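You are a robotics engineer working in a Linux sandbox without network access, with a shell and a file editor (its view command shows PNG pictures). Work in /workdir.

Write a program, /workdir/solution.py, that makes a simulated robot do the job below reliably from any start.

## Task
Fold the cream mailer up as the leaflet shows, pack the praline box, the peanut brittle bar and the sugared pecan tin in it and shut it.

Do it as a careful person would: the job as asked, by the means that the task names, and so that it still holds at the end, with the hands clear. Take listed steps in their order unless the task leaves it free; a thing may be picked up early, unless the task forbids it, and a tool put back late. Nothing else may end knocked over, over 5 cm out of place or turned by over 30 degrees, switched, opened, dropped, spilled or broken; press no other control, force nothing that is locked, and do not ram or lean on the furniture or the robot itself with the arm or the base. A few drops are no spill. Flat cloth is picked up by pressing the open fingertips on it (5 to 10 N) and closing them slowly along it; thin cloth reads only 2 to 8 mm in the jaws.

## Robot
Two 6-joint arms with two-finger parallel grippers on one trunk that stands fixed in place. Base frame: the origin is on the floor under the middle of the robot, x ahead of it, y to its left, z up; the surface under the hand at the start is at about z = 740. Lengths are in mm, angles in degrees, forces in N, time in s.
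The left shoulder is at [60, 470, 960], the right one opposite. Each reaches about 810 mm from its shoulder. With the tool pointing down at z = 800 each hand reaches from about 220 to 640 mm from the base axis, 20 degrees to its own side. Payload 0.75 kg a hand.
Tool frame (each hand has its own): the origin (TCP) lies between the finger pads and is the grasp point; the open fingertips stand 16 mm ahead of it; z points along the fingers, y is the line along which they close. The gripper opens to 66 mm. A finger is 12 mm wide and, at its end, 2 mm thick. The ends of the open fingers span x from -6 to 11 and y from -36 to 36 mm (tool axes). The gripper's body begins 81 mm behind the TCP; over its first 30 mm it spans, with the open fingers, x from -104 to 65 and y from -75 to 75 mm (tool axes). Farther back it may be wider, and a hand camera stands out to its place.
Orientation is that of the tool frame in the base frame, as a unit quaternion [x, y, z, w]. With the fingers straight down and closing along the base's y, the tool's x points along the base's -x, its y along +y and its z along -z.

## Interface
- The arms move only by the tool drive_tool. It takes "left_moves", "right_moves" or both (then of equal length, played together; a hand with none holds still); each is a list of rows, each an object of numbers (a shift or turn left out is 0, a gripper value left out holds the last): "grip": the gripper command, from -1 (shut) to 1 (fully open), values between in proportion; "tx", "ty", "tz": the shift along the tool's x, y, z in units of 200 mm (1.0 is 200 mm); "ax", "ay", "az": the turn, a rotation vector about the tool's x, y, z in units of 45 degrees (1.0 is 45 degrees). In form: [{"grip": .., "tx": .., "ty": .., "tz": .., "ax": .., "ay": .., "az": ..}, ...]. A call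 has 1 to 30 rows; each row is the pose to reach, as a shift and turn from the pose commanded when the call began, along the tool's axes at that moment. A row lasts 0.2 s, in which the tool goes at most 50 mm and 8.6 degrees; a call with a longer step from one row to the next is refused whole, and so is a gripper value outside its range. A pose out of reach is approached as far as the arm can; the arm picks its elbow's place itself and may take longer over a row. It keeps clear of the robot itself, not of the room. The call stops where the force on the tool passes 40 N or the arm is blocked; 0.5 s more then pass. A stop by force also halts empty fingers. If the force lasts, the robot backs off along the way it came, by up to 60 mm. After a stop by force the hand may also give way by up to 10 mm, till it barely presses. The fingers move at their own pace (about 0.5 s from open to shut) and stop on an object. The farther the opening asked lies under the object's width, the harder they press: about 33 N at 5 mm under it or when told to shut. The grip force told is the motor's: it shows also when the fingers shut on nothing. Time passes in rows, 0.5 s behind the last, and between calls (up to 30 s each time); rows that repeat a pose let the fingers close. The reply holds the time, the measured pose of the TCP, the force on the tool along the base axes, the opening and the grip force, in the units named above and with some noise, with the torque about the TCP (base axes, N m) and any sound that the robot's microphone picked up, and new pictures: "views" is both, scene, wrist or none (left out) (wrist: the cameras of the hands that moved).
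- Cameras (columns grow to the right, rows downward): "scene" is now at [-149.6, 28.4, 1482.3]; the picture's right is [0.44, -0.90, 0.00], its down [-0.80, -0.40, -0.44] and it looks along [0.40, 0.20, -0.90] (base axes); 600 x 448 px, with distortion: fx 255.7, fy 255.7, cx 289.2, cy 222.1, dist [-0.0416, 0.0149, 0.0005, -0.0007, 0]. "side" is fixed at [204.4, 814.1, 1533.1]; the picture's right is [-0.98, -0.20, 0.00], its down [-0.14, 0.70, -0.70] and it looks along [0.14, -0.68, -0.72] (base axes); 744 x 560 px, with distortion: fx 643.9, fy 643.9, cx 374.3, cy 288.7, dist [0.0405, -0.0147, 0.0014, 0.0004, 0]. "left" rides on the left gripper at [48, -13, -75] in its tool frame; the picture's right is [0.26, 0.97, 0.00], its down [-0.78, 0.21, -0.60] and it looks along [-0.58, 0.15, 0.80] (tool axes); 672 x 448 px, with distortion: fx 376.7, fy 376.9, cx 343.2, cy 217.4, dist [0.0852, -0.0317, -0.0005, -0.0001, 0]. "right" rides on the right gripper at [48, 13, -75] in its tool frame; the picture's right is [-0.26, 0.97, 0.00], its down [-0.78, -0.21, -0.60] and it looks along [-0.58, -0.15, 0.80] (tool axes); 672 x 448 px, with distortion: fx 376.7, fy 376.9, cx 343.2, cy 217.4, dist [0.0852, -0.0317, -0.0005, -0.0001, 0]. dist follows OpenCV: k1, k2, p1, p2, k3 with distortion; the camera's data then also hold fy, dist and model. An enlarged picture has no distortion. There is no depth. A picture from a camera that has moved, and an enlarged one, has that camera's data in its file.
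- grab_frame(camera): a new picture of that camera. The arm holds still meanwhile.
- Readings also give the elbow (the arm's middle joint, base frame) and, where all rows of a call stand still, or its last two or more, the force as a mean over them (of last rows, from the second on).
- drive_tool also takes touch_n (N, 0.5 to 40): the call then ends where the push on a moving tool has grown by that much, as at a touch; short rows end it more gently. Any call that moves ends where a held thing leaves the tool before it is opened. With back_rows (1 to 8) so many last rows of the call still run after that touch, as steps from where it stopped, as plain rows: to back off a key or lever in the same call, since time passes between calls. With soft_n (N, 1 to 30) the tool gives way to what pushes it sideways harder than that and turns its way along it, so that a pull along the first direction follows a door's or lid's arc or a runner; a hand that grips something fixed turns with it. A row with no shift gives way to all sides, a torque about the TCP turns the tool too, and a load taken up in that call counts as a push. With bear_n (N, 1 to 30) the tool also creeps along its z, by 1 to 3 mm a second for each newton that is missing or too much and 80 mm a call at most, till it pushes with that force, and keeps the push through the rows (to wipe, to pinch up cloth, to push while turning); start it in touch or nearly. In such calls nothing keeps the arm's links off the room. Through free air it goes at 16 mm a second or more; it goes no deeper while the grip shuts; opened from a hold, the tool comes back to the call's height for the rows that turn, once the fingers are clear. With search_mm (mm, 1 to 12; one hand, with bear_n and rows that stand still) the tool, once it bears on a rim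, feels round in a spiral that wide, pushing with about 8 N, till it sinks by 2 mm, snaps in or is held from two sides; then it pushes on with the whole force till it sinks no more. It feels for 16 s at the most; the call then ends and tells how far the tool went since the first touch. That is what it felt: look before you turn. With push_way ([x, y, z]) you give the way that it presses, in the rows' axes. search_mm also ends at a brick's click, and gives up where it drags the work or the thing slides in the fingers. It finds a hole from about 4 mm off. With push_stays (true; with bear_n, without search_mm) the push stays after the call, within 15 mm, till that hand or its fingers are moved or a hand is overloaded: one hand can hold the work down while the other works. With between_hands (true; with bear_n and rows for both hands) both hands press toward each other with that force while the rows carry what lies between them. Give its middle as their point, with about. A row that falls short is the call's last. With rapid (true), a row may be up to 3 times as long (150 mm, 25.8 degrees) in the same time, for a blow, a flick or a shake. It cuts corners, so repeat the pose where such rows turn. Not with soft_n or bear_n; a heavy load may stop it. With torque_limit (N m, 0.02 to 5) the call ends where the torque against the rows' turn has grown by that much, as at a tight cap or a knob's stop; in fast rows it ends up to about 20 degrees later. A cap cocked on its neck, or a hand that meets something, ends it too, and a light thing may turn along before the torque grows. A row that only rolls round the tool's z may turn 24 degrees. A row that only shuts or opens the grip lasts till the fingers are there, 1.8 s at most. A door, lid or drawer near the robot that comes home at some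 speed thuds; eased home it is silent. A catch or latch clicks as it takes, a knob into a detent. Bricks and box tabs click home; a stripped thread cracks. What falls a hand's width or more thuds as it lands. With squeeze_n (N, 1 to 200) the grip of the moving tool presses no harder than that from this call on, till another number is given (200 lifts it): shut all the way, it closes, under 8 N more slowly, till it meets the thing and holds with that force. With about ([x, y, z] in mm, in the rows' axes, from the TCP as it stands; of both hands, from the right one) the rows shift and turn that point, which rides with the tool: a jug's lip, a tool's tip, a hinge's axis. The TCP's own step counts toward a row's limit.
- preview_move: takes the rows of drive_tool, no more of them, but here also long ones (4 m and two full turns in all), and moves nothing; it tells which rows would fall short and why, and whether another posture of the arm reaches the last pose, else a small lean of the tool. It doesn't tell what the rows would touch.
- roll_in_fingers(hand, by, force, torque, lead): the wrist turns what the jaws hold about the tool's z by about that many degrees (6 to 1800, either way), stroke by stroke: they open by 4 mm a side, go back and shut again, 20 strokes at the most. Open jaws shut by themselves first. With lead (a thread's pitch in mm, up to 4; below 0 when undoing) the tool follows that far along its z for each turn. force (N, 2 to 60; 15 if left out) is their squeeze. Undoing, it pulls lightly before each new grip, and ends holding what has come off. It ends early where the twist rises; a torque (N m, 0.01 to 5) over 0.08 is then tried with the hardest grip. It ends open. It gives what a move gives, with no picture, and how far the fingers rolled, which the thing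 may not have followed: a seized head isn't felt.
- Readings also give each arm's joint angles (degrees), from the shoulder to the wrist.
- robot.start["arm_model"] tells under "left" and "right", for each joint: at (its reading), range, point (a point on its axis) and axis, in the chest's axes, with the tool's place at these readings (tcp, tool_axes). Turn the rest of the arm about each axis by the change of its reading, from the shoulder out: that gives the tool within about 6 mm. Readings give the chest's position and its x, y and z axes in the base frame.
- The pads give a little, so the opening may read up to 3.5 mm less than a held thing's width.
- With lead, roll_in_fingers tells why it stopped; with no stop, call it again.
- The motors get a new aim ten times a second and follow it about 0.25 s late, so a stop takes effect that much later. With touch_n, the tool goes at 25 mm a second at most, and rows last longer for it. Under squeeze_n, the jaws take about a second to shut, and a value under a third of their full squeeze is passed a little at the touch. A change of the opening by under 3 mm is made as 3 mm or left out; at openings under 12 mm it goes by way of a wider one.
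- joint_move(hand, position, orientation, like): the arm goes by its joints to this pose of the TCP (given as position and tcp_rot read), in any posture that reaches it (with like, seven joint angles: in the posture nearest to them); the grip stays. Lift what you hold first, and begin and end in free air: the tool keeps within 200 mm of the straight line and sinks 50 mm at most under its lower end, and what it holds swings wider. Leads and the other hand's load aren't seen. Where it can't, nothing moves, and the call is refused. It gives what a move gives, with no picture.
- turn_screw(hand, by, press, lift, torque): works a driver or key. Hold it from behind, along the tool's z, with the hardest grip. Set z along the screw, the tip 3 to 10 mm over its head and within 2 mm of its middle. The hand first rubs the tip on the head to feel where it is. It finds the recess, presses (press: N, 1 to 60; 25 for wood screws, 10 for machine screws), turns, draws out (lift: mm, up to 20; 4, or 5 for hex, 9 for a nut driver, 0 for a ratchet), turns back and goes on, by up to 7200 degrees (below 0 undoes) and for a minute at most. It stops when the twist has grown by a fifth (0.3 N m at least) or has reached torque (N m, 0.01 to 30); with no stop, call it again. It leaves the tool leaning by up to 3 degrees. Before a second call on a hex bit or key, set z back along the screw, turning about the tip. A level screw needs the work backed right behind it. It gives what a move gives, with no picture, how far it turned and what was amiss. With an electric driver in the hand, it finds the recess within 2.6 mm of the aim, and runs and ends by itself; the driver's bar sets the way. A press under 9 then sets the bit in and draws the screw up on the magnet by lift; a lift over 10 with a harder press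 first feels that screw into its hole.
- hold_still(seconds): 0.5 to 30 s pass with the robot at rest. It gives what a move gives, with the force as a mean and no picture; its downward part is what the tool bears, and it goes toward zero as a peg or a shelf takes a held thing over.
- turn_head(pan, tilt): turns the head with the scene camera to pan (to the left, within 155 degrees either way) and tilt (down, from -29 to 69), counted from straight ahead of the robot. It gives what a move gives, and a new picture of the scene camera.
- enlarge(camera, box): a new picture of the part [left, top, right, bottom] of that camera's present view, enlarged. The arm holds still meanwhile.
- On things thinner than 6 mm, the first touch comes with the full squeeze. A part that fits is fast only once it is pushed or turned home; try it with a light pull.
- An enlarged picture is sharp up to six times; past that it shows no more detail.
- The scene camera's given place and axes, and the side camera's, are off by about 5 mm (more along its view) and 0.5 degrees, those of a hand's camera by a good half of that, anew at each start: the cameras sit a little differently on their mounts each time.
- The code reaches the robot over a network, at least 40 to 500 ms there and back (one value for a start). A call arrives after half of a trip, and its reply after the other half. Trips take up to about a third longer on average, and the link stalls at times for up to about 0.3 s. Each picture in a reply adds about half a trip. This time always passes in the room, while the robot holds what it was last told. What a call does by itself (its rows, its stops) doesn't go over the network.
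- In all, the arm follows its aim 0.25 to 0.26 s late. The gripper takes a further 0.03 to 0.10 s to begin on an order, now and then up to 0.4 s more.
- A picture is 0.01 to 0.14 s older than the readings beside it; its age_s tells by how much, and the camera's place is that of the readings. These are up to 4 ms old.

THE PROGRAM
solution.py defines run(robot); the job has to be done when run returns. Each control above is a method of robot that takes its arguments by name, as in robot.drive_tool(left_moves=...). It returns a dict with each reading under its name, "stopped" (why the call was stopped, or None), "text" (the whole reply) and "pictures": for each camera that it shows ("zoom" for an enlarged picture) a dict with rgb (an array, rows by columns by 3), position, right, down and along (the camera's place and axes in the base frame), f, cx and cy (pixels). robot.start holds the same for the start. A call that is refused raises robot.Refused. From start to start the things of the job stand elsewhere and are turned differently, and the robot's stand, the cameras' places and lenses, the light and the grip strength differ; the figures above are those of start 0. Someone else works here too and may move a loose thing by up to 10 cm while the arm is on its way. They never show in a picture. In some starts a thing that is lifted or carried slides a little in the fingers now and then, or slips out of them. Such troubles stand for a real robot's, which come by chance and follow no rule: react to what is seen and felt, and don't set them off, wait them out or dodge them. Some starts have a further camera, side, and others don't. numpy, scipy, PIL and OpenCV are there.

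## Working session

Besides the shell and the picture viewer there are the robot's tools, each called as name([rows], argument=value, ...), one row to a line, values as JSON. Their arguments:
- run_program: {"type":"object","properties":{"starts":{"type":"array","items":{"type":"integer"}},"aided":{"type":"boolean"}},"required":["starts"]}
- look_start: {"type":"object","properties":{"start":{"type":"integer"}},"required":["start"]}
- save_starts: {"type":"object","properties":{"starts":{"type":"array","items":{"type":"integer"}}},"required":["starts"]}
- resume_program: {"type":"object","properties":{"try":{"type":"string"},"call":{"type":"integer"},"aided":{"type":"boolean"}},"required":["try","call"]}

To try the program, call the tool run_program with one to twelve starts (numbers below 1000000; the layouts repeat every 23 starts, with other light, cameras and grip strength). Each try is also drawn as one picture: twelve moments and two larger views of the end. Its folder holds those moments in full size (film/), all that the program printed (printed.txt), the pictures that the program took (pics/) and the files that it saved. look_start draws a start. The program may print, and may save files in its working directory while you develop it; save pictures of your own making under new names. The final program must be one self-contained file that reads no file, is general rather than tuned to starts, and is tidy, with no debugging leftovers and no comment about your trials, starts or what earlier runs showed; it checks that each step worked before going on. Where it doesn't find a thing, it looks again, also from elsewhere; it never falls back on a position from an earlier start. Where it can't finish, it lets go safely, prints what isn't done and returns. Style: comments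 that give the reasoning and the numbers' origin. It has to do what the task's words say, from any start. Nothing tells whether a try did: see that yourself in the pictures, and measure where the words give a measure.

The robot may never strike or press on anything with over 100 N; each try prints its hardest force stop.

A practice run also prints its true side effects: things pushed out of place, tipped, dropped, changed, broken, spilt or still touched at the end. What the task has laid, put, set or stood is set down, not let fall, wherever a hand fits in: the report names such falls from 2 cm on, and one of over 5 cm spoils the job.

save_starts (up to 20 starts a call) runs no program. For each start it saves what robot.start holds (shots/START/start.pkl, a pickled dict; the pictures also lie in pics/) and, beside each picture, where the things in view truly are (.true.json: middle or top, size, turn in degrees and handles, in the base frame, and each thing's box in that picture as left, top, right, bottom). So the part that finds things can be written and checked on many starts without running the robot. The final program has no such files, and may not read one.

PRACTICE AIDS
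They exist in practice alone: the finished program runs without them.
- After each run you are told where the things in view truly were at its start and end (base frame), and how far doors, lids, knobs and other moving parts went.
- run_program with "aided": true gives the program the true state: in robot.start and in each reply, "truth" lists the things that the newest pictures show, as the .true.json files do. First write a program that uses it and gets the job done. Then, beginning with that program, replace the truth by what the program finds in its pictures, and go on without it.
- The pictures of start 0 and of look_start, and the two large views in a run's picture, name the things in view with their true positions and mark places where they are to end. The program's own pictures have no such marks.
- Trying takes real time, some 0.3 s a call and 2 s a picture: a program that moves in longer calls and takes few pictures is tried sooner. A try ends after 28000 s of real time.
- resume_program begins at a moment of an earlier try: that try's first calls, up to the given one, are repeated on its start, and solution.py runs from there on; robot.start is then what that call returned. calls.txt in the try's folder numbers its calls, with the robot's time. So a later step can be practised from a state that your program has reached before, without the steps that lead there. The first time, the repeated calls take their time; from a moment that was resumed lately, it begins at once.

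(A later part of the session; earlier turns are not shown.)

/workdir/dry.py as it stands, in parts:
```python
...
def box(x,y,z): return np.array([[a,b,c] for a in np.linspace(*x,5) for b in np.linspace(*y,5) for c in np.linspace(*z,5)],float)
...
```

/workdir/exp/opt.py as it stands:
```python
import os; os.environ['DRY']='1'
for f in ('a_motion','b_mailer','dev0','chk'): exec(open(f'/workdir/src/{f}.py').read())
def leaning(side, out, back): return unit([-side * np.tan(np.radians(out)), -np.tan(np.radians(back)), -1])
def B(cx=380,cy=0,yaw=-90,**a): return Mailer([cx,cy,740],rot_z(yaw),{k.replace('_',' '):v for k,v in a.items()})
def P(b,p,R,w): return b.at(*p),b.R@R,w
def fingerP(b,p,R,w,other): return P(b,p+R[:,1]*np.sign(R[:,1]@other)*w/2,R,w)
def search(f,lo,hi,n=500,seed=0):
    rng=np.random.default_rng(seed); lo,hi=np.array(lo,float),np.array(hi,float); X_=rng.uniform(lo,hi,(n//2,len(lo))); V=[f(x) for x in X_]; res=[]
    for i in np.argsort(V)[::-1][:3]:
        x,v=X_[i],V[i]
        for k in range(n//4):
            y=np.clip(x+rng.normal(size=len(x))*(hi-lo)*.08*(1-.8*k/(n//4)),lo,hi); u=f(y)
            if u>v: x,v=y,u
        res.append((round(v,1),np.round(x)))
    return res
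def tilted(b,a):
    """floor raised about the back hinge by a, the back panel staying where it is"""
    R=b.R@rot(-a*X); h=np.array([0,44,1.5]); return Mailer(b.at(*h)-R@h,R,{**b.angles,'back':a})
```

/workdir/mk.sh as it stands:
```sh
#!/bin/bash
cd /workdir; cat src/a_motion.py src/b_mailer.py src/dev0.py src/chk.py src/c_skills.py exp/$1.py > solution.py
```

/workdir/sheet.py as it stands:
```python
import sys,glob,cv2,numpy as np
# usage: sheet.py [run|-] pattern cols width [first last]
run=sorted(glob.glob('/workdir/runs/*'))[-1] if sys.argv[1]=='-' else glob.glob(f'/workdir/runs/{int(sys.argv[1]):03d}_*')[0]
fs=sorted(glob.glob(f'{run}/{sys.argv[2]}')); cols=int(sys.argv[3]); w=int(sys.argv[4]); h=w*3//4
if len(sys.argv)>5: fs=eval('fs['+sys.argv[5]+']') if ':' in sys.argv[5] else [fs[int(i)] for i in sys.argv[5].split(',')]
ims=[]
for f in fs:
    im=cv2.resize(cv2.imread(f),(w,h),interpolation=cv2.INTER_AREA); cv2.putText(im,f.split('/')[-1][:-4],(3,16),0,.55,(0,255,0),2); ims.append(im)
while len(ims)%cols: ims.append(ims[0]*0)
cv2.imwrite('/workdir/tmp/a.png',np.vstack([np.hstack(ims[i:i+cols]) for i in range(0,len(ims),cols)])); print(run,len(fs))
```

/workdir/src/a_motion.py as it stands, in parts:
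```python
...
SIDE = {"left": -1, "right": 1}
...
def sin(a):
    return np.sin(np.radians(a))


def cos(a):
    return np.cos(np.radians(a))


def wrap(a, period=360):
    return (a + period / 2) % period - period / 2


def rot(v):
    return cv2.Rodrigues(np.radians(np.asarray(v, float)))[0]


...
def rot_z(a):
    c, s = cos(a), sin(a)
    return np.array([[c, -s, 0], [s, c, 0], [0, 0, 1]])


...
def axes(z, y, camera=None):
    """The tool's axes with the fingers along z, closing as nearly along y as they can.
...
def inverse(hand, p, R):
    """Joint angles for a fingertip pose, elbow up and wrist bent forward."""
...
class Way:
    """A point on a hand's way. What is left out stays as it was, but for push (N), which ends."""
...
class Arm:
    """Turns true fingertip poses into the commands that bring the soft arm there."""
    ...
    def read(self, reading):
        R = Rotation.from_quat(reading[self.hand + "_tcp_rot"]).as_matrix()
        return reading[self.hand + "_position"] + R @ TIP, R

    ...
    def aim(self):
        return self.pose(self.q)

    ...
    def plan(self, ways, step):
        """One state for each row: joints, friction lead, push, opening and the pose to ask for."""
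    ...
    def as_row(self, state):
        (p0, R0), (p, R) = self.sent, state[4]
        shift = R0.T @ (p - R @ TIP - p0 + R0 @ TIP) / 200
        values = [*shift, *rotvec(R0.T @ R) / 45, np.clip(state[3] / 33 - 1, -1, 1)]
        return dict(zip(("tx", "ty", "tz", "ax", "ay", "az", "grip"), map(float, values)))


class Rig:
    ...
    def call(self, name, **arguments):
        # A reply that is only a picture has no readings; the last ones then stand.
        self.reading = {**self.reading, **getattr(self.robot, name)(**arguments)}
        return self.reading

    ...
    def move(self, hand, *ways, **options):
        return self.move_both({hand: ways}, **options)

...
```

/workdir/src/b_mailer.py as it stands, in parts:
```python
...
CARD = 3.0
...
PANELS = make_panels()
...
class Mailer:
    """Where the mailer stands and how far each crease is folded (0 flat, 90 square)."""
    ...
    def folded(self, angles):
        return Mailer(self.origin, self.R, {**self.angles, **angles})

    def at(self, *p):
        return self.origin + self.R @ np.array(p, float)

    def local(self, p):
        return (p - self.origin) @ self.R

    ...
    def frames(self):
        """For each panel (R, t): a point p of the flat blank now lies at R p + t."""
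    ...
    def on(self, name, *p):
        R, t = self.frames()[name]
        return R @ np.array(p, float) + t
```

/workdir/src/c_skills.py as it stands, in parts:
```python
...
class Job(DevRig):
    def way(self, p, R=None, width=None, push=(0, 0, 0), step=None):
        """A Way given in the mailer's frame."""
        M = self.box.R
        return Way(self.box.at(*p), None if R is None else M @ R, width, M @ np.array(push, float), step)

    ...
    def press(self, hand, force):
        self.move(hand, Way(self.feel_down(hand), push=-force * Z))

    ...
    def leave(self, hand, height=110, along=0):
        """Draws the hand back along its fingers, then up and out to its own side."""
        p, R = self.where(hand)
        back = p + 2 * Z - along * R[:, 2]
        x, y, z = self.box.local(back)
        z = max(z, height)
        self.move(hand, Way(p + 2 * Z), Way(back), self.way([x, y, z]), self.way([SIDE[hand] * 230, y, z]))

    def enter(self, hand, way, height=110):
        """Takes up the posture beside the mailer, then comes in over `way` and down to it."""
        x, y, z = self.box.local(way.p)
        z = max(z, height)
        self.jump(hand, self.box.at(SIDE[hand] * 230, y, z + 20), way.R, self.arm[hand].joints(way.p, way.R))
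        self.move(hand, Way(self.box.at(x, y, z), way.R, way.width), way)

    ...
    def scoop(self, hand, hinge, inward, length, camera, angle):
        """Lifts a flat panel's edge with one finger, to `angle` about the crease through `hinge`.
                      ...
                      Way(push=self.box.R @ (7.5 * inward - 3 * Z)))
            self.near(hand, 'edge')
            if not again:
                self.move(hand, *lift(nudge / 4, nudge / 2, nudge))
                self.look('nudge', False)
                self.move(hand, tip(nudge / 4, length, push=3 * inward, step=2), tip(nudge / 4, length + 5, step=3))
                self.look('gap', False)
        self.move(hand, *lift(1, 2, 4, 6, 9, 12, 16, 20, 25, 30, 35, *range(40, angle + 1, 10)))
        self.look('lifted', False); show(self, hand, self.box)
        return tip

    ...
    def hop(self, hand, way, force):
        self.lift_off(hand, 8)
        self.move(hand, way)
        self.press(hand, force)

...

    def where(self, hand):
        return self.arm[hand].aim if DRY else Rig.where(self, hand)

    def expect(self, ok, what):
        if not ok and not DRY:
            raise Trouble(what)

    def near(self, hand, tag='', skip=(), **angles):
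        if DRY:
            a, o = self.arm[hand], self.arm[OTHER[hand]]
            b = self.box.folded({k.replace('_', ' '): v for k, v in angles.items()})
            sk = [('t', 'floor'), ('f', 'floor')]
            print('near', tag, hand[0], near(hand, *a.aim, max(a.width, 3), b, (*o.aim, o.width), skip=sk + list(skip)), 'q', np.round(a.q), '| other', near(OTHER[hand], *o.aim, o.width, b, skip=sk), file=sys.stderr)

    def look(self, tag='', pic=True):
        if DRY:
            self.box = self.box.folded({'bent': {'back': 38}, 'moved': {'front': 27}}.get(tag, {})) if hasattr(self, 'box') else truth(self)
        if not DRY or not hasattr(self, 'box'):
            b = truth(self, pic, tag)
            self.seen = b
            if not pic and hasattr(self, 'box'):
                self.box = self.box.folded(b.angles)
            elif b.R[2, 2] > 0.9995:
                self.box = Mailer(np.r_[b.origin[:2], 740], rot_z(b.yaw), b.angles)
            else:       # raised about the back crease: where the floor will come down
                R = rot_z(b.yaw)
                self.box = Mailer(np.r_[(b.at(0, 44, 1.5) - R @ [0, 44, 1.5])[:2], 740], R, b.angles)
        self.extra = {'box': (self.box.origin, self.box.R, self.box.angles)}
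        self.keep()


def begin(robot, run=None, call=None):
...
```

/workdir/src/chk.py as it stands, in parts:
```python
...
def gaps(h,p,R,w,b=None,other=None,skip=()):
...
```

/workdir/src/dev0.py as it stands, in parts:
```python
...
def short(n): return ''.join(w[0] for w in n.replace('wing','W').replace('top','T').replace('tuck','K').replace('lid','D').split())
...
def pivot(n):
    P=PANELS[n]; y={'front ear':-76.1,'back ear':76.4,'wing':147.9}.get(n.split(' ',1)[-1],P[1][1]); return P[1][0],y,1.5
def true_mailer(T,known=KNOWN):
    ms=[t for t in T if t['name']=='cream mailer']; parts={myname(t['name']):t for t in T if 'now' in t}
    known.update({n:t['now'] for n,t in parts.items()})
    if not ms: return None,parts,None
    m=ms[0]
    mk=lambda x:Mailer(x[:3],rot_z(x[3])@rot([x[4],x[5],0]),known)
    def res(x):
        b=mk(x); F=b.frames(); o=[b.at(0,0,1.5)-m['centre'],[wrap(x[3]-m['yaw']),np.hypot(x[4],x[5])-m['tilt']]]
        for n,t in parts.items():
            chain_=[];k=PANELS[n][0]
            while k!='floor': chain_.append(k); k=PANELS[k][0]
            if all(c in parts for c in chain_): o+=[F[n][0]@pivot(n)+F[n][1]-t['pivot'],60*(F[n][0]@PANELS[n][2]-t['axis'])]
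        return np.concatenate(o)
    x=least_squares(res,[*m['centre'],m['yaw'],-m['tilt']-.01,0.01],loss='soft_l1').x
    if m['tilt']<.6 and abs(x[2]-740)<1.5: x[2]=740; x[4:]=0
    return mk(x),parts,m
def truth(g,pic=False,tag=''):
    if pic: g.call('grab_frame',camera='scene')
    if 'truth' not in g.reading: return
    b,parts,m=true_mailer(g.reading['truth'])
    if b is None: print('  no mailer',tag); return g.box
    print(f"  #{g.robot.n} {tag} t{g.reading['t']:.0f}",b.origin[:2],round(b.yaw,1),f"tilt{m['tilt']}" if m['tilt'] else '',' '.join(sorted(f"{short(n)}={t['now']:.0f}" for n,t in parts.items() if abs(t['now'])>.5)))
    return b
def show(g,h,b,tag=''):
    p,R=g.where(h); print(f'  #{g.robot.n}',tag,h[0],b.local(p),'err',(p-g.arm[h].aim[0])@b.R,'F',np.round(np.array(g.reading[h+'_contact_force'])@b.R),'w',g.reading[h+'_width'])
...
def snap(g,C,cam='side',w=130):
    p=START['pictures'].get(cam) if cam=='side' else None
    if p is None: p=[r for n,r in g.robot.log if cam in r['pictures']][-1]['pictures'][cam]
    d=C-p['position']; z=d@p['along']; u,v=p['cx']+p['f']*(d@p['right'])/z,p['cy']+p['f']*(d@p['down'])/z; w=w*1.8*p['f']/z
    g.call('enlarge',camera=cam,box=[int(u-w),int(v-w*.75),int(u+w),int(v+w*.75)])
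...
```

```bash
cd /workdir; python3 - <<'EOF'
s=open('/workdir/src/dev0.py').read()
a=s.index("    mk=lambda x"); b=s.index("def truth(")
s=s[:a]+'''    hid=[]
    for n in parts:
        k=PANELS[n][0]
        while k!='floor':
            if k not in parts and k not in hid: hid.append(k)
            k=PANELS[k][0]
    mk=lambda x:Mailer(x[:3],rot_z(x[3])@rot([x[4],x[5],0]),{**known,**dict(zip(hid,x[6:]))})
    def res(x):
        b=mk(x); F=b.frames(); o=[b.at(0,0,1.5)-m['centre'],[wrap(x[3]-m['yaw']),np.hypot(x[4],x[5])-m['tilt']],[.003*(v-known.get(k,0)) for k,v in zip(hid,x[6:])]]
        for n,t in parts.items(): o+=[F[n][0]@pivot(n)+F[n][1]-t['pivot'],60*(F[n][0]@PANELS[n][2]-t['axis'])]
        return np.concatenate(o)
    x=least_squares(res,[*m['centre'],m['yaw'],-m['tilt']-.01,0.01,*[known.get(k,0) for k in hid]],loss='soft_l1').x
    if m['tilt']<.6 and abs(x[2]-740)<1.5: x[2]=740; x[4:6]=0
    known.update(zip(hid,x[6:]))
    return mk(x),parts,m
'''+s[b:]
s=s.replace("""' '.join(sorted(f"{short(n)}={t['now']:.0f}" for n,t in parts.items() if abs(t['now'])>.5)))""","""' '.join(f"{short(n)}{'=' if n in parts else '~'}{v:.0f}" for n,v in b.angles.items() if abs(v)>1.5))""")
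open('/workdir/src/dev0.py','w').write(s)
EOF
cat > tmp/d.py <<'EOF'
exec(open('/workdir/exp/opt.py').read())
R=pickle.load(open('/workdir/runs/037_start4/readings.pkl','rb'))
for n in (141,143,144,147,150): print(n,{k:round(v) for k,v in true_mailer(R[n]['truth'])[0].angles.items() if abs(v)>1})
EOF
python3 tmp/d.py; ls runs/037_start4/pics runs/037_start4/film; python3 sheet.py - 'pics/*zoom.png' 1 600
```

```text
141 {'front': 84, 'back': 111, 'lid': 10, 'left front ear': -1}
143 {'front': 83, 'back': 137, 'lid': 7, 'left front ear': -1, 'left back ear': -2}
144 {'front': 83, 'back': 140, 'lid': 5, 'left front ear': -1, 'left back ear': -7}
147 {'front': 84, 'back': 84, 'lid': 1, 'left front ear': -1, 'left back ear': -1, 'right back ear': -1}
150 {'front': 83, 'back': 82, 'lid': 1, 'left front ear': -1, 'left back ear': -1, 'right front ear': -1, 'right back ear': -1}
runs/037_start4/film:
00_155s.png
01_163s.png
02_163s.png
03_172s.png
04_172s.png
05_182s.png
06_182s.png
07_195s.png
08_195s.png
09_202s.png
10_202s.png
11_202s.png

runs/037_start4/pics:
150_scene.json
150_scene.png
170_zoom.json
170_zoom.png
175_scene.json
175_scene.png
/workdir/runs/037_start4 1
```

View /workdir/tmp/a.png

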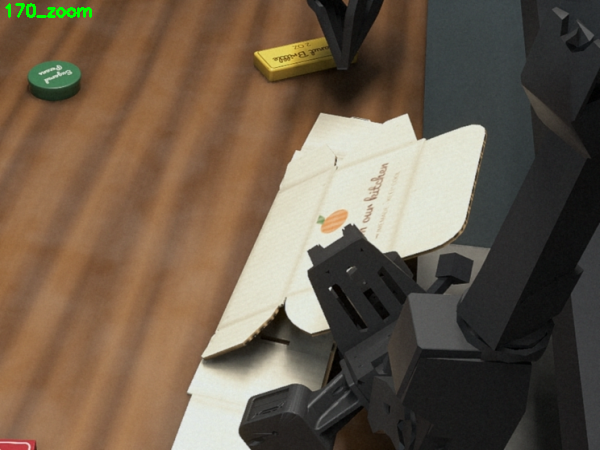

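```bash
cd /workdir
cat > tmp/d.py <<'EOF'
exec(open('/workdir/exp/opt.py').read())
def earpose(b,end,a,x):
    L,p0,p1,roll,h,r=x; n='right back ear' if end>0 else 'right front ear'
    bb=b.folded({n:a}); A=bb.frames()[n][0]; psi=np.interp(a,(0,150),(p0,p1))
    z=np.array([-sin(L)*cos(psi),-end*sin(L)*sin(psi),-cos(L)]); R=b.R@axes(z,X,-Y)@rot_z(roll)
    N=-A[:,2]; off=5.5*abs(N@R[:,0])+2*abs(N@R[:,1])
    return bb,n,(bb.on(n,89.8+r,end*(44+h),0)+N*off,R,0)
for end in (1,-1):
  bs=[B(cx,0,yaw,front=83,back=83,right_back_ear=0 if end>0 else 80) for cx,yaw in ((350,-84),(375,-96))]
  def f(x,pr=False):
    v=[]
    for b in bs:
        H=P(b,[-14,-8,3],axes(leaning(-1,28,-8),X,Y),0)
        for a in (0,90,150):
            bb,n,ps=earpose(b,end,a,x)
            g=gaps('right',*ps,bb,H,skip=(('t',n),)); g['room']*=1.0
            for k in g:
                if k[0]=='f' and k.endswith(short(n)): g[k]+=5
            k=min(g,key=g.get); v.append(g[k])
            if pr: print(a,k,round(g[k]),np.round(inverse('right',*ps[:2])))
    return min(v)
  for lo,hi in ((-100,100),(100,260)):
    r=search(f,[30,-10,-35,lo,14,26],[56,30,20,hi,26,34],n=200); print(end,r); f(r[0][1],True)
EOF
time python3 tmp/d.py
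```

```text
1 [(np.float64(10.6), array([ 46.,  21., -18.,  -2.,  24.,  31.])), (np.float64(12.3), array([ 54.,   6., -14.,  10.,  24.,  34.])), (np.float64(10.9), array([ 50.,  27., -17.,  -7.,  22.,  33.]))]
0 f+1/rbe 11 [27. 48. 85. 55. 62. -7.]
90 f+1/rW 14 [ 35.  37. 109.  82.  39. -44.]
150 dummy/rW 11 [ 41.  36. 111. 103.  26. -69.]
0 f+1/rbe 11 [26. 43. 96. 64. 52. -9.]
90 f+1/rW 14 [ 37.  34. 114.  98.  31. -49.]
150 dummy/rW 11 [ 44.  35. 113. 126.  20. -81.]
1 [(np.float64(8.5), array([ 55.,   6., -26., 240.,  25.,  27.])), (np.float64(2.3), array([ 47.,  19., -29., 201.,  18.,  32.])), (np.float64(9.0), array([ 50.,  -3., -23., 127.,  22.,  31.]))]
0 f+1/rbe 8 [  26.   45.   98.   77.   55. -154.]
90 room 14 [ 35.  37. 117. 111.  41. 158.]
150 f-1/b 11 [ 42.  37. 117. 137.  34. 131.]
0 f+1/rbe 8 [  26.   41.  108.   91.   47. -161.]
90 rail/rW 15 [ 38.  35. 122. 133.  37. 148.]
150 room 9 [ 46.  36. 119. 161.  32. 119.]
-1 [(np.float64(8.0), array([ 54.,  -4., -12.,  -3.,  22.,  28.])), (np.float64(9.2), array([ 52.,  14., -18.,  -1.,  24.,  28.])), (np.float64(9.0), array([55.,  0., -7., -8., 23., 29.]))]
0 f+1/rfe 7 [ 32.  36. 123.  95.  49. -60.]
90 f+1/rbe 14 [ 32.  40. 110.  84.  51. -40.]
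150 t-1/f 9 [ 36.  41. 107.  82.  51. -33.]
0 f+1/rfe 7 [ 37.  34. 128. 116.  45. -67.]
90 f+1/rbe 14 [ 35.  37. 116. 100.  44. -46.]
150 t-1/f 9 [ 38.  39. 112.  97.  44. -37.]
-1 [(np.float64(6.5), array([ 49., -10., -14., 100.,  19.,  31.])), (np.float64(7.0), array([ 56.,  14., -13., 260.,  16.,  29.])), (np.float64(4.6), array([ 46.,   9.,  -4., 100.,  16.,  31.]))]
0 f-1/rfe 7 [ 32.  35. 120.  83.  47.  59.]
90 t+1/rbe 11 [ 33.  39. 108.  75.  49.  73.]
150 f+1/rbe 7 [ 38.  40. 105.  76.  48.  77.]
0 f-1/rfe 7 [ 36.  33. 125. 102.  41.  53.]
90 t+1/rbe 11 [ 35.  37. 114.  89.  42.  69.]
150 f+1/rbe 7 [ 39.  38. 110.  89.  40.  75.]
real	0m53.377s
user	0m51.229s
sys	0m0.184s
```

```bash
cd /workdir; python3 - <<'EOF'
s=open('/workdir/src/c_skills.py').read()
s=s.replace("    def where(self, hand):",'''    def hold_floor(self, hand, force=20):
        s = SIDE[hand]
        self.enter(hand, self.way([s * 14, -6, CARD + 8], axes(leaning(s, 26, -7), X, Y), 0), 85)
        self.press(hand, force)

    def fold_ear(self, hand, wall, first):
        s, name = SIDE[hand], f"{hand} {wall} ear"
        end = 1 if wall == "back" else -1

        def tip(a, force=3, off=0, out=0):
            swing = np.interp(a, (0, 150), (10, -15))
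            z = np.array([-s * sin(51) * cos(swing), -end * sin(51) * sin(swing), -cos(51)])
            R = self.box.R @ axes(z, X, -Y)
            A, t = self.box.folded({name: a}).frames()[name]
            across = A[:, 2]
            off += 5.5 * abs(across @ R[:, 0]) + 2 * abs(across @ R[:, 1])
            p = A @ [s * (119.8 + out), end * 66, 0] + t - off * across
            return Way(p, R, 0, force * across, step=7)

        rest = self.box.angles[name]
        away = tip(rest, 0, 10, 45)
        if first:
            self.enter(hand, away, 90)
        else:
            self.move(hand, Way(away.p, away.R))
        self.move(hand, tip(rest, 0, 8))
        self.near(hand, 'ear start')
        for part in ((0, 15, 30), (45, 60, 75, 90), (105, 120, 135, 150)):
            self.move(hand, *[tip(a) for a in part if a >= rest])
            self.look(part[-1], False); show(self, hand, self.box)
        self.near(hand, 'ear end', **{name: 150})
        self.call('hold_still', seconds=5)
        self.look('held', False)
        self.move(hand, *[tip(a, 0) for a in (130, 110, 90, 70)])
        self.move(hand, self.way([s * 165, 0, 25]))
        self.look('released')

    def where(self, hand):''')
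open('/workdir/src/c_skills.py','w').write(s)
EOF
cat > exp/e20.py <<'EOF'
def run(robot):
    g=begin(robot,37,150)
    g.box=g.box.folded({'back':82,'lid':1})
    g.leave('left')
    g.hold_floor('left')
    g.look('held')
    g.fold_ear('right','back',True)
    g.fold_ear('right','front',False)
EOF
./mk.sh e20; python3 dry.py
```

```text
dry oknear ear start r f+1/rbe 4, t+1/rbe 3 q [ 26.  40. 108.  83.  47. -36.] | other 
near ear end r t-1/rbe 0, t+1/rbe 0 q [ 43.  35. 118. 137.  29. -95.] | other 
near ear start r f+1/rfe 5, t+1/rfe 4 q [  48.   29.  137.  149.   40. -102.] | other 
near ear end r t-1/rfe 0, t+1/rfe 0 q [ 39.  37. 113.  93.  42. -32.] | other 
```

resume_program(try="037_start4", call=150, aided=true)

```text
start 4: the program ran to its end; ended at 261 s after 43 calls; force stops 0; side effects: gift box is still touched; picture: runs/038_start4/film.png
truly, at the start (base frame, mm): cream mailer middle [353.0, -24.0, 741.0], turned -94.0 degrees; praline box middle [559.0, 249.0, 748.0], turned 8.0 degrees; cream mailer inside top [357.0, -25.0, 743.0], turned -94.0 degrees; peanut brittle bar middle [391.0, -324.0, 748.0], turned 33.0 degrees; sugared pecan tin middle [629.0, -235.0, 748.0], turned 49.0 degrees; cream mailer right outer wall middle [345.0, -149.0, 741.0], turned to -0.0 degrees (shut 90.0, open 0.0); cream mailer right wall top middle [343.0, -184.0, 741.0], turned to -0.0 degrees (shut 90.0, open 0.0); cream mailer right front ear middle [273.0, -128.0, 741.0], turned to -0.0 degrees (shut 90.0, open 0.0); cream mailer right inner wall middle [341.0, -218.0, 741.0], turned to -0.0 degrees (shut 90.0, open 0.0); cream mailer right back ear middle [420.0, -138.0, 741.0], turned to 0.0 degrees (shut 90.0, open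 0.0); cream mailer left front ear middle [287.0, 89.0, 741.0], turned to -0.0 degrees (shut 90.0, open 0.0); cream mailer front wall middle [278.0, -20.0, 741.0], turned to -0.0 degrees (shut 90.0, open 0.0); cream mailer left outer wall middle [361.0, 100.0, 741.0], turned to -0.0 degrees (shut 90.0, open 0.0); cream mailer left wall top middle [363.0, 135.0, 741.0], turned to -0.0 degrees (shut 90.0, open 0.0); cream mailer back wall middle [429.0, -29.0, 741.0], turned to -0.0 degrees (shut 90.0, open 0.0); cream mailer left inner wall middle [366.0, 169.0, 741.0], turned to -0.0 degrees (shut 90.0, open 0.0)
truly, at the end (base frame, mm): cream mailer middle [365.0, -6.0, 741.0], turned -98.0 degrees; praline box middle [559.0, 249.0, 748.0], turned 8.0 degrees; cream mailer inside top [369.0, -6.0, 743.0], turned -98.0 degrees; peanut brittle bar middle [391.0, -324.0, 748.0], turned 33.0 degrees; sugared pecan tin middle [629.0, -235.0, 748.0], turned 49.0 degrees; cream mailer right inner wall middle [340.0, -198.0, 742.0], turned to -0.0 degrees (shut 90.0, open 0.0); cream mailer right wall top middle [344.0, -164.0, 742.0], turned to 0.0 degrees (shut 90.0, open 0.0); cream mailer front wall middle [312.0, 1.0, 771.0], turned to 71.0 degrees (shut 90.0, open 0.0); cream mailer right outer wall middle [349.0, -130.0, 742.0], turned to 0.0 degrees (shut 90.0, open 0.0); cream mailer back wall middle [422.0, -13.0, 770.0], turned to 66.2 degrees (shut 90.0, open 0.0); cream mailer right back ear middle [392.0, -103.0, 776.0], turned to 81.5 degrees (shut 90.0, open 0.0); cream mailer right front ear middle [318.0, -92.0, 776.0], turned to 83.4 degrees (shut 90.0, open 0.0); cream mailer left front ear middle [326.0, 109.0, 770.0], turned to -1.1 degrees (shut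 90.0, open 0.0); cream mailer left outer wall middle [382.0, 118.0, 742.0], turned to 0.4 degrees (shut 90.0, open 0.0); cream mailer left back ear middle [436.0, 95.0, 769.0], turned to -1.1 degrees (shut 90.0, open 0.0); cream mailer right lid wing middle [437.0, -121.0, 837.0], turned to 0.1 degrees (shut 90.0, open 0.0)
truly, parts that move: cream mailer right outer wall turns from 90 (shut) to 0 (open) degrees: -0 at the start, -0 to -0 on the way, 0 at the end; cream mailer right wall top turns from 90 (shut) to 0 (open) degrees: -0 at the start, -0 to -0 on the way, 0 at the end; cream mailer right front ear turns from 90 (shut) to 0 (open) degrees: -0 at the start, -1.1 to 143.2 on the way, 83.4 at the end; cream mailer right inner wall turns from 90 (shut) to 0 (open) degrees: -0 at the start, -0 to -0 on the way, -0 at the end; cream mailer right back ear turns from 90 (shut) to 0 (open) degrees: 0 at the start, -1.1 to 140.4 on the way, 81.5 at the end; cream mailer left front ear turns from 90 (shut) to 0 (open) degrees: -0 at the start, -1.1 to -0 on the way, -1.1 at the end; cream mailer front wall turns from 90 (shut) to 0 (open) degrees: -0 at the start, -0 to 89.5 on the way, 71 at the end; cream mailer left outer wall turns from 90 (shut) to 0 (open) degrees: -0 at the start, -0 to 0.6 on the way, 0.4 at the end
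  #160 held t215 [365.5  -6.1] -97.5  f=83 b=80
  #167 30 t226 [365.5  -6. ] -97.6  f=83 b=88 rbe=22
  #167  r [119.6  39.8  25.2] err [0.4 0.8 0.5] F [-2.  6. -4.] w 0.0
  #169 90 t228 [365.5  -6. ] -97.5  f=83 b=82 rbe=89
  #169  r [90.9 14.4 26.5] err [-1.7 -0.3  2.2] F [-2.  4. -0.] w 0.0
  #171 150 t230 [365.4  -5.9] -97.6  f=83 b=66 rbe=138
  #171  r [67.3 28.9 26.8] err [0.6 1.8 0.8] F [ 6. -3.  4.] w 0.0
  #172 held t236 [365.3  -5.9] -97.6  f=83 b=66 rbe=140
  #177 released t240 [365.4  -6. ] -97.6  f=83 b=66 rbe=82
  #183 30 t247 [365.4  -5.9] -97.6  f=90 b=66 rfe=26 rbe=82
  #183  r [118.9 -37.2  25.4] err [-0.3  0.4  1. ] F [ 4. -4.  3.] w 0.0
  #185 90 t249 [365.4  -6. ] -97.6  f=85 b=66 rfe=88 rbe=82
  #185  r [ 92.6 -13.9  24.1] err [0.  0.3 0.3] F [ 5. -4.  3.] w 0.0
  #187 150 t251 [365.4  -6. ] -97.5  f=71 b=66 rfe=142 rbe=82
  #187  r [ 66.8 -27.9  24.3] err [-0.  -2.1 -0.9] F [ 4. -2.  3.] w 0.0
  #188 held t257 [365.4  -6. ] -97.5  f=71 b=66 rfe=143 rbe=82
  #193 released t261 [365.4  -6. ] -97.5  f=71 b=66 rfe=83 rbe=82
```

```bash
cd /workdir
cat > exp/e21.py <<'EOF'
def run(robot):
    g=begin(robot,38,193)
    for wall,end in (('front',-1),('back',1)):
        R=axes(np.array([-sin(51)*cos(20),-end*sin(51)*sin(20),-cos(51)]),X,-Y)
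        def tip(a,x=75,f=0):
            A,t=g.box.folded({wall:a}).frames()[wall]
            return Way(A@[x,end*(44+45),-5.5]+t,g.box.R@R,0,f*A[:,2],step=10)
        a0=g.box.angles[wall]
        g.move('right',tip(a0-12,140),tip(a0-12)); g.near('right',wall)
        for a in (90,100):
            g.move('right',tip(a0),tip(a,f=2)); g.look(a,False)
            g.move('right',tip(a0-8)); g.look('back',True)
        g.move('right',tip(a0-12,140))
EOF
./mk.sh e21; python3 dry.py
```

```text
Traceback (most recent call last):
  File "/workdir/dry.py", line 37, in <module>
    with contextlib.redirect_stdout(io.StringIO()): f(F)
                                                    ~^^^
  File "/workdir/solution.py", line 776, in run
    g.move('right',tip(a0-12,140),tip(a0-12)); g.near('right',wall)
    ~~~~~~^^^^^^^^^^^^^^^^^^^^^^^^^^^^^^^^^^^
  File "/workdir/solution.py", line 252, in move
    return self.move_both({hand: ways}, **options)
           ~~~~~~~~~~~~~~^^^^^^^^^^^^^^^^^^^^^^^^^
  File "/workdir/solution.py", line 255, in move_both
    plans = {hand: self.arm[hand].plan(way, step) for hand, way in ways.items()}
                   ~~~~~~~~~~~~~~~~~~~^^^^^^^^^^^
  File "/workdir/solution.py", line 207, in plan
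    raise Trouble(f"the {self.hand} arm does not reach {np.round(p + t * shift)}, joints {np.round(new)}")
<run_path>.Trouble: the right arm does not reach [ 278. -108.  776.], joints [  56.   25.  140.  171.   37. -122.]
```

resume_program(try="038_start4", call=193, aided=true)

```text
start 4: the program crashed; ended at 261 s after 0 calls; force stops 0; side effects: gift box is still touched; picture: runs/039_start4/film.png
truly, at the start (base frame, mm): cream mailer middle [353.0, -24.0, 741.0], turned -94.0 degrees; praline box middle [559.0, 249.0, 748.0], turned 8.0 degrees; cream mailer inside top [357.0, -25.0, 743.0], turned -94.0 degrees; peanut brittle bar middle [391.0, -324.0, 748.0], turned 33.0 degrees; sugared pecan tin middle [629.0, -235.0, 748.0], turned 49.0 degrees; cream mailer right outer wall middle [345.0, -149.0, 741.0], turned to -0.0 degrees (shut 90.0, open 0.0); cream mailer right wall top middle [343.0, -184.0, 741.0], turned to -0.0 degrees (shut 90.0, open 0.0); cream mailer right front ear middle [273.0, -128.0, 741.0], turned to -0.0 degrees (shut 90.0, open 0.0); cream mailer right inner wall middle [341.0, -218.0, 741.0], turned to -0.0 degrees (shut 90.0, open 0.0); cream mailer right back ear middle [420.0, -138.0, 741.0], turned to 0.0 degrees (shut 90.0, open 0.0); cream mailer left front ear middle [287.0, 89.0, 741.0], turned to -0.0 degrees (shut 90.0, open 0.0); cream mailer front wall middle [278.0, -20.0, 741.0], turned to -0.0 degrees (shut 90.0, open 0.0); cream mailer left outer wall middle [361.0, 100.0, 741.0], turned to -0.0 degrees (shut 90.0, open 0.0); cream mailer left wall top middle [363.0, 135.0, 741.0], turned to -0.0 degrees (shut 90.0, open 0.0); cream mailer back wall middle [429.0, -29.0,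 741.0], turned to -0.0 degrees (shut 90.0, open 0.0); cream mailer left inner wall middle [366.0, 169.0, 741.0], turned to -0.0 degrees (shut 90.0, open 0.0)
truly, at the end (base frame, mm): cream mailer middle [365.0, -6.0, 741.0], turned -98.0 degrees; praline box middle [559.0, 249.0, 748.0], turned 8.0 degrees; cream mailer inside top [369.0, -6.0, 743.0], turned -98.0 degrees; peanut brittle bar middle [391.0, -324.0, 748.0], turned 33.0 degrees; sugared pecan tin middle [629.0, -235.0, 748.0], turned 49.0 degrees; cream mailer right inner wall middle [340.0, -198.0, 742.0], turned to -0.0 degrees (shut 90.0, open 0.0); cream mailer right wall top middle [344.0, -164.0, 742.0], turned to 0.0 degrees (shut 90.0, open 0.0); cream mailer front wall middle [312.0, 1.0, 771.0], turned to 71.0 degrees (shut 90.0, open 0.0); cream mailer right outer wall middle [349.0, -130.0, 742.0], turned to 0.0 degrees (shut 90.0, open 0.0); cream mailer back wall middle [422.0, -13.0, 770.0], turned to 66.2 degrees (shut 90.0, open 0.0); cream mailer right back ear middle [392.0, -103.0, 776.0], turned to 81.5 degrees (shut 90.0, open 0.0); cream mailer right front ear middle [318.0, -92.0, 776.0], turned to 83.4 degrees (shut 90.0, open 0.0); cream mailer left front ear middle [326.0, 109.0, 770.0], turned to -1.1 degrees (shut 90.0, open 0.0); cream mailer left outer wall middle [382.0, 118.0, 742.0], turned to 0.4 degrees (shut 90.0, open 0.0); cream mailer left back ear middle [436.0, 95.0, 769.0], turned to -1.1 degrees (shut 90.0, open 0.0); cream mailer right lid wing middle [437.0, -121.0, 837.0], turned to 0.1 degrees (shut 90.0, open 0.0)
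truly, parts that move: cream mailer right outer wall turns from 90 (shut) to 0 (open) degrees: -0 at the start, -0 to -0 on the way, 0 at the end; cream mailer right wall top turns from 90 (shut) to 0 (open) degrees: -0 at the start, -0 to -0 on the way, 0 at the end; cream mailer right front ear turns from 90 (shut) to 0 (open) degrees: -0 at the start, -1.1 to 143.2 on the way, 83.4 at the end; cream mailer right inner wall turns from 90 (shut) to 0 (open) degrees: -0 at the start, -0 to -0 on the way, -0 at the end; cream mailer right back ear turns from 90 (shut) to 0 (open) degrees: 0 at the start, -1.1 to 140.4 on the way, 81.5 at the end; cream mailer left front ear turns from 90 (shut) to 0 (open) degrees: -0 at the start, -1.1 to -0 on the way, -1.1 at the end; cream mailer front wall turns from 90 (shut) to 0 (open) degrees: -0 at the start, -0 to 89.5 on the way, 71 at the end; cream mailer left outer wall turns from 90 (shut) to 0 (open) degrees: -0 at the start, -0 to 0.6 on the way, 0.4 at the end
Traceback (most recent call last):
  File "solution.py", line 776, in run
    g.move('right',tip(a0-12,140),tip(a0-12)); g.near('right',wall)
    ~~~~~~^^^^^^^^^^^^^^^^^^^^^^^^^^^^^^^^^^^
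  File "solution.py", line 252, in move
    return self.move_both({hand: ways}, **options)
           ~~~~~~~~~~~~~~^^^^^^^^^^^^^^^^^^^^^^^^^
  File "solution.py", line 255, in move_both
    plans = {hand: self.arm[hand].plan(way, step) for hand, way in ways.items()}
                   ~~~~~~~~~~~~~~~~~~~^^^^^^^^^^^
  File "solution.py", line 207, in plan
    raise Trouble(f"the {self.hand} arm does not reach {np.round(p + t * shift)}, joints {np.round(new)}")
<run_path>.Trouble: the right arm does not reach [ 278. -108.  776.], joints [  56.   25.  140.  171.   37. -122.]
```

```bash
cd /workdir; sed -i 's/R=axes(np.array(\[-sin(51)\*cos(20),-end\*sin(51)\*sin(20),-cos(51)\]),X,-Y)/w=20 if end>0 else 3; R=axes(np.array([-sin(51)*cos(w),-end*sin(51)*sin(w),-cos(51)]),X,-Y)/; s/def tip(a,x=75,f=0)/def tip(a,x=82,f=0)/; s/end\*(44+45),-5.5\]/end*(44+50),-6.5]/; s/tip(a0-12,140)/tip(a0-12,120)/g' exp/e21.py; ./mk.sh e21; python3 dry.py
```

```text
dry oknear front r t+1/f 2, t+1/rfe 3 q [ 50.  27. 131. 136.  35. -81.] | other 
near back r f+1/rW -11, t+1/rW 4 q [27. 45. 91. 67. 55. -9.] | other 
```

```bash
cd /workdir; sed -i 's/end\*(44+50),-6.5\]/end*(44+(50 if end<0 else 32)),-6.5]/' exp/e21.py; ./mk.sh e21; python3 dry.py
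```

```text
dry oknear front r t+1/f 2, t+1/rfe 3 q [ 50.  27. 131. 136.  35. -81.] | other 
near back r rail/rW -4, t-1/b 5, f+1/b 0, f+1/rbe 1, f+1/rW -15, t+1/b 0, t+1/rbe 2 q [ 27.  46.  93.  70.  54. -12.] | other 
```

resume_program(try="038_start4", call=193, aided=true)

```text
start 4: the program ran to its end; ended at 285 s after 28 calls; force stops 0; side effects: gift box is still touched; picture: runs/040_start4/film.png
truly, at the start (base frame, mm): cream mailer middle [353.0, -24.0, 741.0], turned -94.0 degrees; praline box middle [559.0, 249.0, 748.0], turned 8.0 degrees; cream mailer inside top [357.0, -25.0, 743.0], turned -94.0 degrees; peanut brittle bar middle [391.0, -324.0, 748.0], turned 33.0 degrees; sugared pecan tin middle [629.0, -235.0, 748.0], turned 49.0 degrees; cream mailer right outer wall middle [345.0, -149.0, 741.0], turned to -0.0 degrees (shut 90.0, open 0.0); cream mailer right wall top middle [343.0, -184.0, 741.0], turned to -0.0 degrees (shut 90.0, open 0.0); cream mailer right front ear middle [273.0, -128.0, 741.0], turned to -0.0 degrees (shut 90.0, open 0.0); cream mailer right inner wall middle [341.0, -218.0, 741.0], turned to -0.0 degrees (shut 90.0, open 0.0); cream mailer right back ear middle [420.0, -138.0, 741.0], turned to 0.0 degrees (shut 90.0, open 0.0); cream mailer left front ear middle [287.0, 89.0, 741.0], turned to -0.0 degrees (shut 90.0, open 0.0); cream mailer front wall middle [278.0, -20.0, 741.0], turned to -0.0 degrees (shut 90.0, open 0.0); cream mailer left outer wall middle [361.0, 100.0, 741.0], turned to -0.0 degrees (shut 90.0, open 0.0); cream mailer left wall top middle [363.0, 135.0, 741.0], turned to -0.0 degrees (shut 90.0, open 0.0); cream mailer back wall middle [429.0,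 -29.0, 741.0], turned to -0.0 degrees (shut 90.0, open 0.0); cream mailer left inner wall middle [366.0, 169.0, 741.0], turned to -0.0 degrees (shut 90.0, open 0.0)
truly, at the end (base frame, mm): cream mailer middle [376.0, 1.0, 741.0], turned -86.0 degrees; praline box middle [559.0, 249.0, 748.0], turned 8.0 degrees; cream mailer inside top [380.0, 2.0, 743.0], turned -86.0 degrees; peanut brittle bar middle [391.0, -324.0, 748.0], turned 33.0 degrees; sugared pecan tin middle [629.0, -235.0, 748.0], turned 49.0 degrees; cream mailer front wall middle [329.0, -2.0, 773.0], turned to 84.0 degrees (shut 90.0, open 0.0); cream mailer right back ear middle [419.0, -89.0, 776.0], turned to 81.5 degrees (shut 90.0, open 0.0); cream mailer right lid wing middle [464.0, -98.0, 839.0], turned to -1.3 degrees (shut 90.0, open 0.0); cream mailer back wall middle [431.0, 5.0, 771.0], turned to 69.4 degrees (shut 90.0, open 0.0); cream mailer right outer wall middle [384.0, -123.0, 742.0], turned to 0.0 degrees (shut 90.0, open 0.0); cream mailer right wall top middle [386.0, -158.0, 742.0], turned to 0.0 degrees (shut 90.0, open 0.0); cream mailer left front ear middle [322.0, 107.0, 771.0], turned to -1.1 degrees (shut 90.0, open 0.0); cream mailer right inner wall middle [388.0, -192.0, 742.0], turned to -0.0 degrees (shut 90.0, open 0.0); cream mailer left outer wall middle [368.0, 126.0, 742.0], turned to 0.2 degrees (shut 90.0, open 0.0); cream mailer left back ear middle [424.0, 114.0, 769.0], turned to -1.1 degrees (shut 90.0, open 0.0); cream mailer right front ear middle [354.0, -92.0, 773.0], turned to 83.4 degrees (shut 90.0, open 0.0)
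truly, parts that move: cream mailer right outer wall turns from 90 (shut) to 0 (open) degrees: -0 at the start, -0 to -0 on the way, 0 at the end; cream mailer right wall top turns from 90 (shut) to 0 (open) degrees: -0 at the start, -0 to -0 on the way, 0 at the end; cream mailer right front ear turns from 90 (shut) to 0 (open) degrees: -0 at the start, -0 to 83.4 on the way, 83.4 at the end; cream mailer right inner wall turns from 90 (shut) to 0 (open) degrees: -0 at the start, -0 to -0 on the way, -0 at the end; cream mailer right back ear turns from 90 (shut) to 0 (open) degrees: 0 at the start, 0 to 81.5 on the way, 81.5 at the end; cream mailer left front ear turns from 90 (shut) to 0 (open) degrees: -0 at the start, -1.1 to -0 on the way, -1.1 at the end; cream mailer front wall turns from 90 (shut) to 0 (open) degrees: -0 at the start, -0 to 90.4 on the way, 84 at the end; cream mailer left outer wall turns from 90 (shut) to 0 (open) degrees: -0 at the start, -0 to 0.4 on the way, 0.2 at the end
  #197 90 t266 [365.7  -5.8] -97.3  f=90 b=66 rfe=83 rbe=82
  #200 back t268 [365.9  -5.5] -96.9  f=84 b=66 rfe=83 rbe=82
  #202 100 t269 [368.2  -4.2] -94.6  f=90 b=66 rfe=83 rbe=82
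  #205 back t271 [368.8  -4. ] -94.1  f=84 b=66 rfe=83 rbe=82
  #211 90 t278 [371.9  -1.7] -90.7  f=84 b=75 rfe=83 rbe=82 rW=8
  #214 back t280 [372.9  -1. ] -89.9  f=84 b=71 rfe=83 rbe=82
  #216 100 t282 [375.    0.4] -87.5  f=84 b=75 rfe=83 rbe=82 rW=7
  #219 back t283 [375.9   1.3] -86.3  f=84 b=69 rfe=83 rbe=82 rW=-2
```

```bash
cd /workdir
python3 - <<'EOF'
s=open('/workdir/src/c_skills.py').read()
s=s.replace("self.way([s * 14, -6, CARD + 8], axes(leaning(s, 26, -7), X, Y), 0), 85)","self.way([s * 16, -6, CARD + 8], axes(leaning(s, 33, -7), X, Y), 0), 85)")
s=s.replace("    def where(self, hand):",'''    def raise_side(self, hand):
        s = SIDE[hand]
        tip = self.scoop(hand, np.array([s * 93.3, -22, 0]), -s * X, 128.7, Y, 60)
        self.expect(self.box.angles[hand + ' outer'] > 40, 'lift')
        self.move(hand, *[tip(a, 128.7, step=12) for a in (50, 40, 30)], tip(25, 142))
        self.look('side bent')

    def roll_side(self, hand):
        s = SIDE[hand]
        outer, top, inner = (f"{hand} {name}" for name in ("outer", "top", "inner"))
        rest = self.box.angles[outer]

        def state(a):
            roll = max(a - 90, 0)
            return {outer: min(a, 90), top: np.interp(roll, (0, 120, 180), (0, 120, 90)),
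                    inner: np.interp(roll, (120, 180), (0, 90))}

        def tip(a, width=66, leading=False, off=0, force=1):
            lean = np.interp(a, (60, 100, 180), (30, 20, 0))
            R = self.box.R @ axes(leaning(s, lean, np.interp(a, (40, 100), (0, -8))), X, Y)
            A, t = self.box.folded(state(a)).frames()[inner]
            y = np.interp(a, (40, 100), (-22, -12)) * 0 - 18
            if a < 90 - lean:
                p = A @ [s * 222, y, 0] + t + 15 * R[:, 2]
            else:
                p = A @ [s * 207, y, 0] + t
            inward = R[:, 1] * np.sign(R[:, 1] @ self.box.R @ (-s * X))
            if width is None:
                width = abs(self.box.local(p)[0] - s * 98)
            push = force * np.interp(a, (rest, 90, 100, 130, 180, 270), (0, 1.2, 3, 2, 2.5, 4)) * A[:, 2]
            return Way(p - off * inward + (-1 if leading else 1) * width / 2 * inward, R, width, push, step=8)

        def go(*angles, **more):
            self.move(hand, *[tip(a, **more) for a in angles])
            self.look(angles[-1], False); show(self, hand, self.box); self.near(hand, angles[-1], [('t', inner)], **state(angles[-1]))

        self.move(hand, tip(rest, off=12), tip(rest, off=1))
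        go(*[a for a in (40, 50, 60, 70, 80, 90) if a > rest])
        go(100, 110, 120, 135, width=50)
        go(150, 165, 178, width=30)
        self.move(hand, tip(178, 15), tip(178, 0), Way(push=self.arm[hand].push))
        self.move(hand, *[tip(178, w, True) for w in (15, 30, 45, 58)])
        self.look('swapped', False)
        go(190, 200, 210, 220, width=None, leading=True)
        go(230, 240, 250, width=None, leading=True)
        go(260, 270, width=None, leading=True)
        self.move(hand, Way(self.box.at(s * 90, -18, 20), width=0), Way(), Way())
        self.look('squeezed'); show(self, hand, self.box)
        snap(self, self.box.at(s * 60, 0, 40), w=90)

    def where(self, hand):''')
s=s.replace("'moved': {'front': 27}}","'moved': {'front': 27}, 'side bent': {'right outer': 30, 'left outer': 30}}")
s=s.replace("        self.look('lifted', False); show(self, hand, self.box)","        self.look('lifted', False); show(self, hand, self.box); self.near(hand, 'lifted')")
open('/workdir/src/c_skills.py','w').write(s)
EOF
cat > exp/e22.py <<'EOF'
def run(robot):
    g=begin(robot,40,205)
    g.leave('right',30)
    g.hop('left',g.way([-16, -6, CARD + 8], axes(leaning(-1, 33, -7), X, Y), 0),20)
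    g.look('held')
    g.raise_side('right')
    g.roll_side('right')
EOF
./mk.sh e22; python3 dry.py
```

```text
Traceback (most recent call last):
  File "/workdir/dry.py", line 37, in <module>
    with contextlib.redirect_stdout(io.StringIO()): f(F)
                                                    ~^^^
  File "/workdir/solution.py", line 821, in run
    g.hop('left',g.way([-16, -6, CARD + 8], axes(leaning(-1, 33, -7), X, Y), 0),20)
    ~~~~~^^^^^^^^^^^^^^^^^^^^^^^^^^^^^^^^^^^^^^^^^^^^^^^^^^^^^^^^^^^^^^^^^^^^^^^^^^
  File "/workdir/solution.py", line 640, in hop
    self.move(hand, way)
    ~~~~~~~~~^^^^^^^^^^^
  File "/workdir/solution.py", line 252, in move
    return self.move_both({hand: ways}, **options)
           ~~~~~~~~~~~~~~^^^^^^^^^^^^^^^^^^^^^^^^^
  File "/workdir/solution.py", line 267, in move_both
    self.call("drive_tool", **rows, **options)
    ~~~~~~~~~^^^^^^^^^^^^^^^^^^^^^^^^^^^^^^^^^
  File "/workdir/solution.py", line 406, in call
    def call(s,*a,**k): r=Rig.call(s,*a,**k); s.keep(); return r
                          ~~~~~~~~^^^^^^^^^^
  File "/workdir/solution.py", line 234, in call
    self.reading = {**self.reading, **getattr(self.robot, name)(**arguments)}
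                                      ~~~~~~~~~~~~~~~~~~~~~~~~~^^^^^^^^^^^^^
  File "/workdir/solution.py", line 357, in f
    s.n+=1; r=getattr(s._r,name)(**k)
              ~~~~~~~~~~~~~~~~~~^^^^^
  File "/workdir/dry.py", line 17, in drive_tool
    assert d<50 and t<8.6,(d,t)
           ^^^^^^^^^^^^^^
AssertionError: (np.float64(8.514029433102264), np.float64(11.99932101532119))
```

```bash
cd /workdir; cat > tmp/d.py <<'EOF'
exec(open('/workdir/exp/opt.py').read())
S=pickle.load(open('/workdir/runs/040_start4/states.pkl','rb')); n=205
a=Arm.__new__(Arm); a.__dict__.update(S[n][0]['left']); print(a.q,a.lead,a.push,a.sent[0],a.aim[0]); b=Mailer(*S[n][2]['box'])
for st in a.plan([Way(a.aim[0]+8*Z),Way(b.at(-16,-6,11),b.R@axes(leaning(-1, 33, -7), X, Y))],30): print(st[0],np.round(list(a.as_row(st).values()),2)*45)
EOF
python3 tmp/d.py
```

```text
[  51.5   42.7   90.7   30.3   28.3 -163.4] [ 1.  -0.9 -1.  -1.   1.   1. ] [  0.   0. -20.] [353.4  17.7 732.6] [359.7  10.  743.7]
[  51.5   42.4   90.7   30.1   28.5 -163.1] [  0.9   1.3  -1.8  -0.9   0.9   0.  -45. ]
[  51.5   42.2   90.7   29.9   28.7 -162.9] [  1.8   2.7  -3.2  -1.3   1.3   0.  -45. ]
[  51.5   41.9   90.7   29.6   28.9 -162.6] [  2.7   4.   -5.   -2.2   2.2   0.5 -45. ]
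[  51.5   41.6   90.8   29.4   29.1 -162.4] [  3.6   5.9  -6.3  -2.7   2.7   0.5 -45. ]
[  50.5   41.2   93.3   39.    26.1 -170.8] [  4.    3.6  -6.3  -5.9   3.6  -1.3 -45. ]
[  49.5   41.    95.7   50.8   24.  -171.5] [  4.5   3.6  -6.3  -9.9   3.6 -12.6 -45. ]
```

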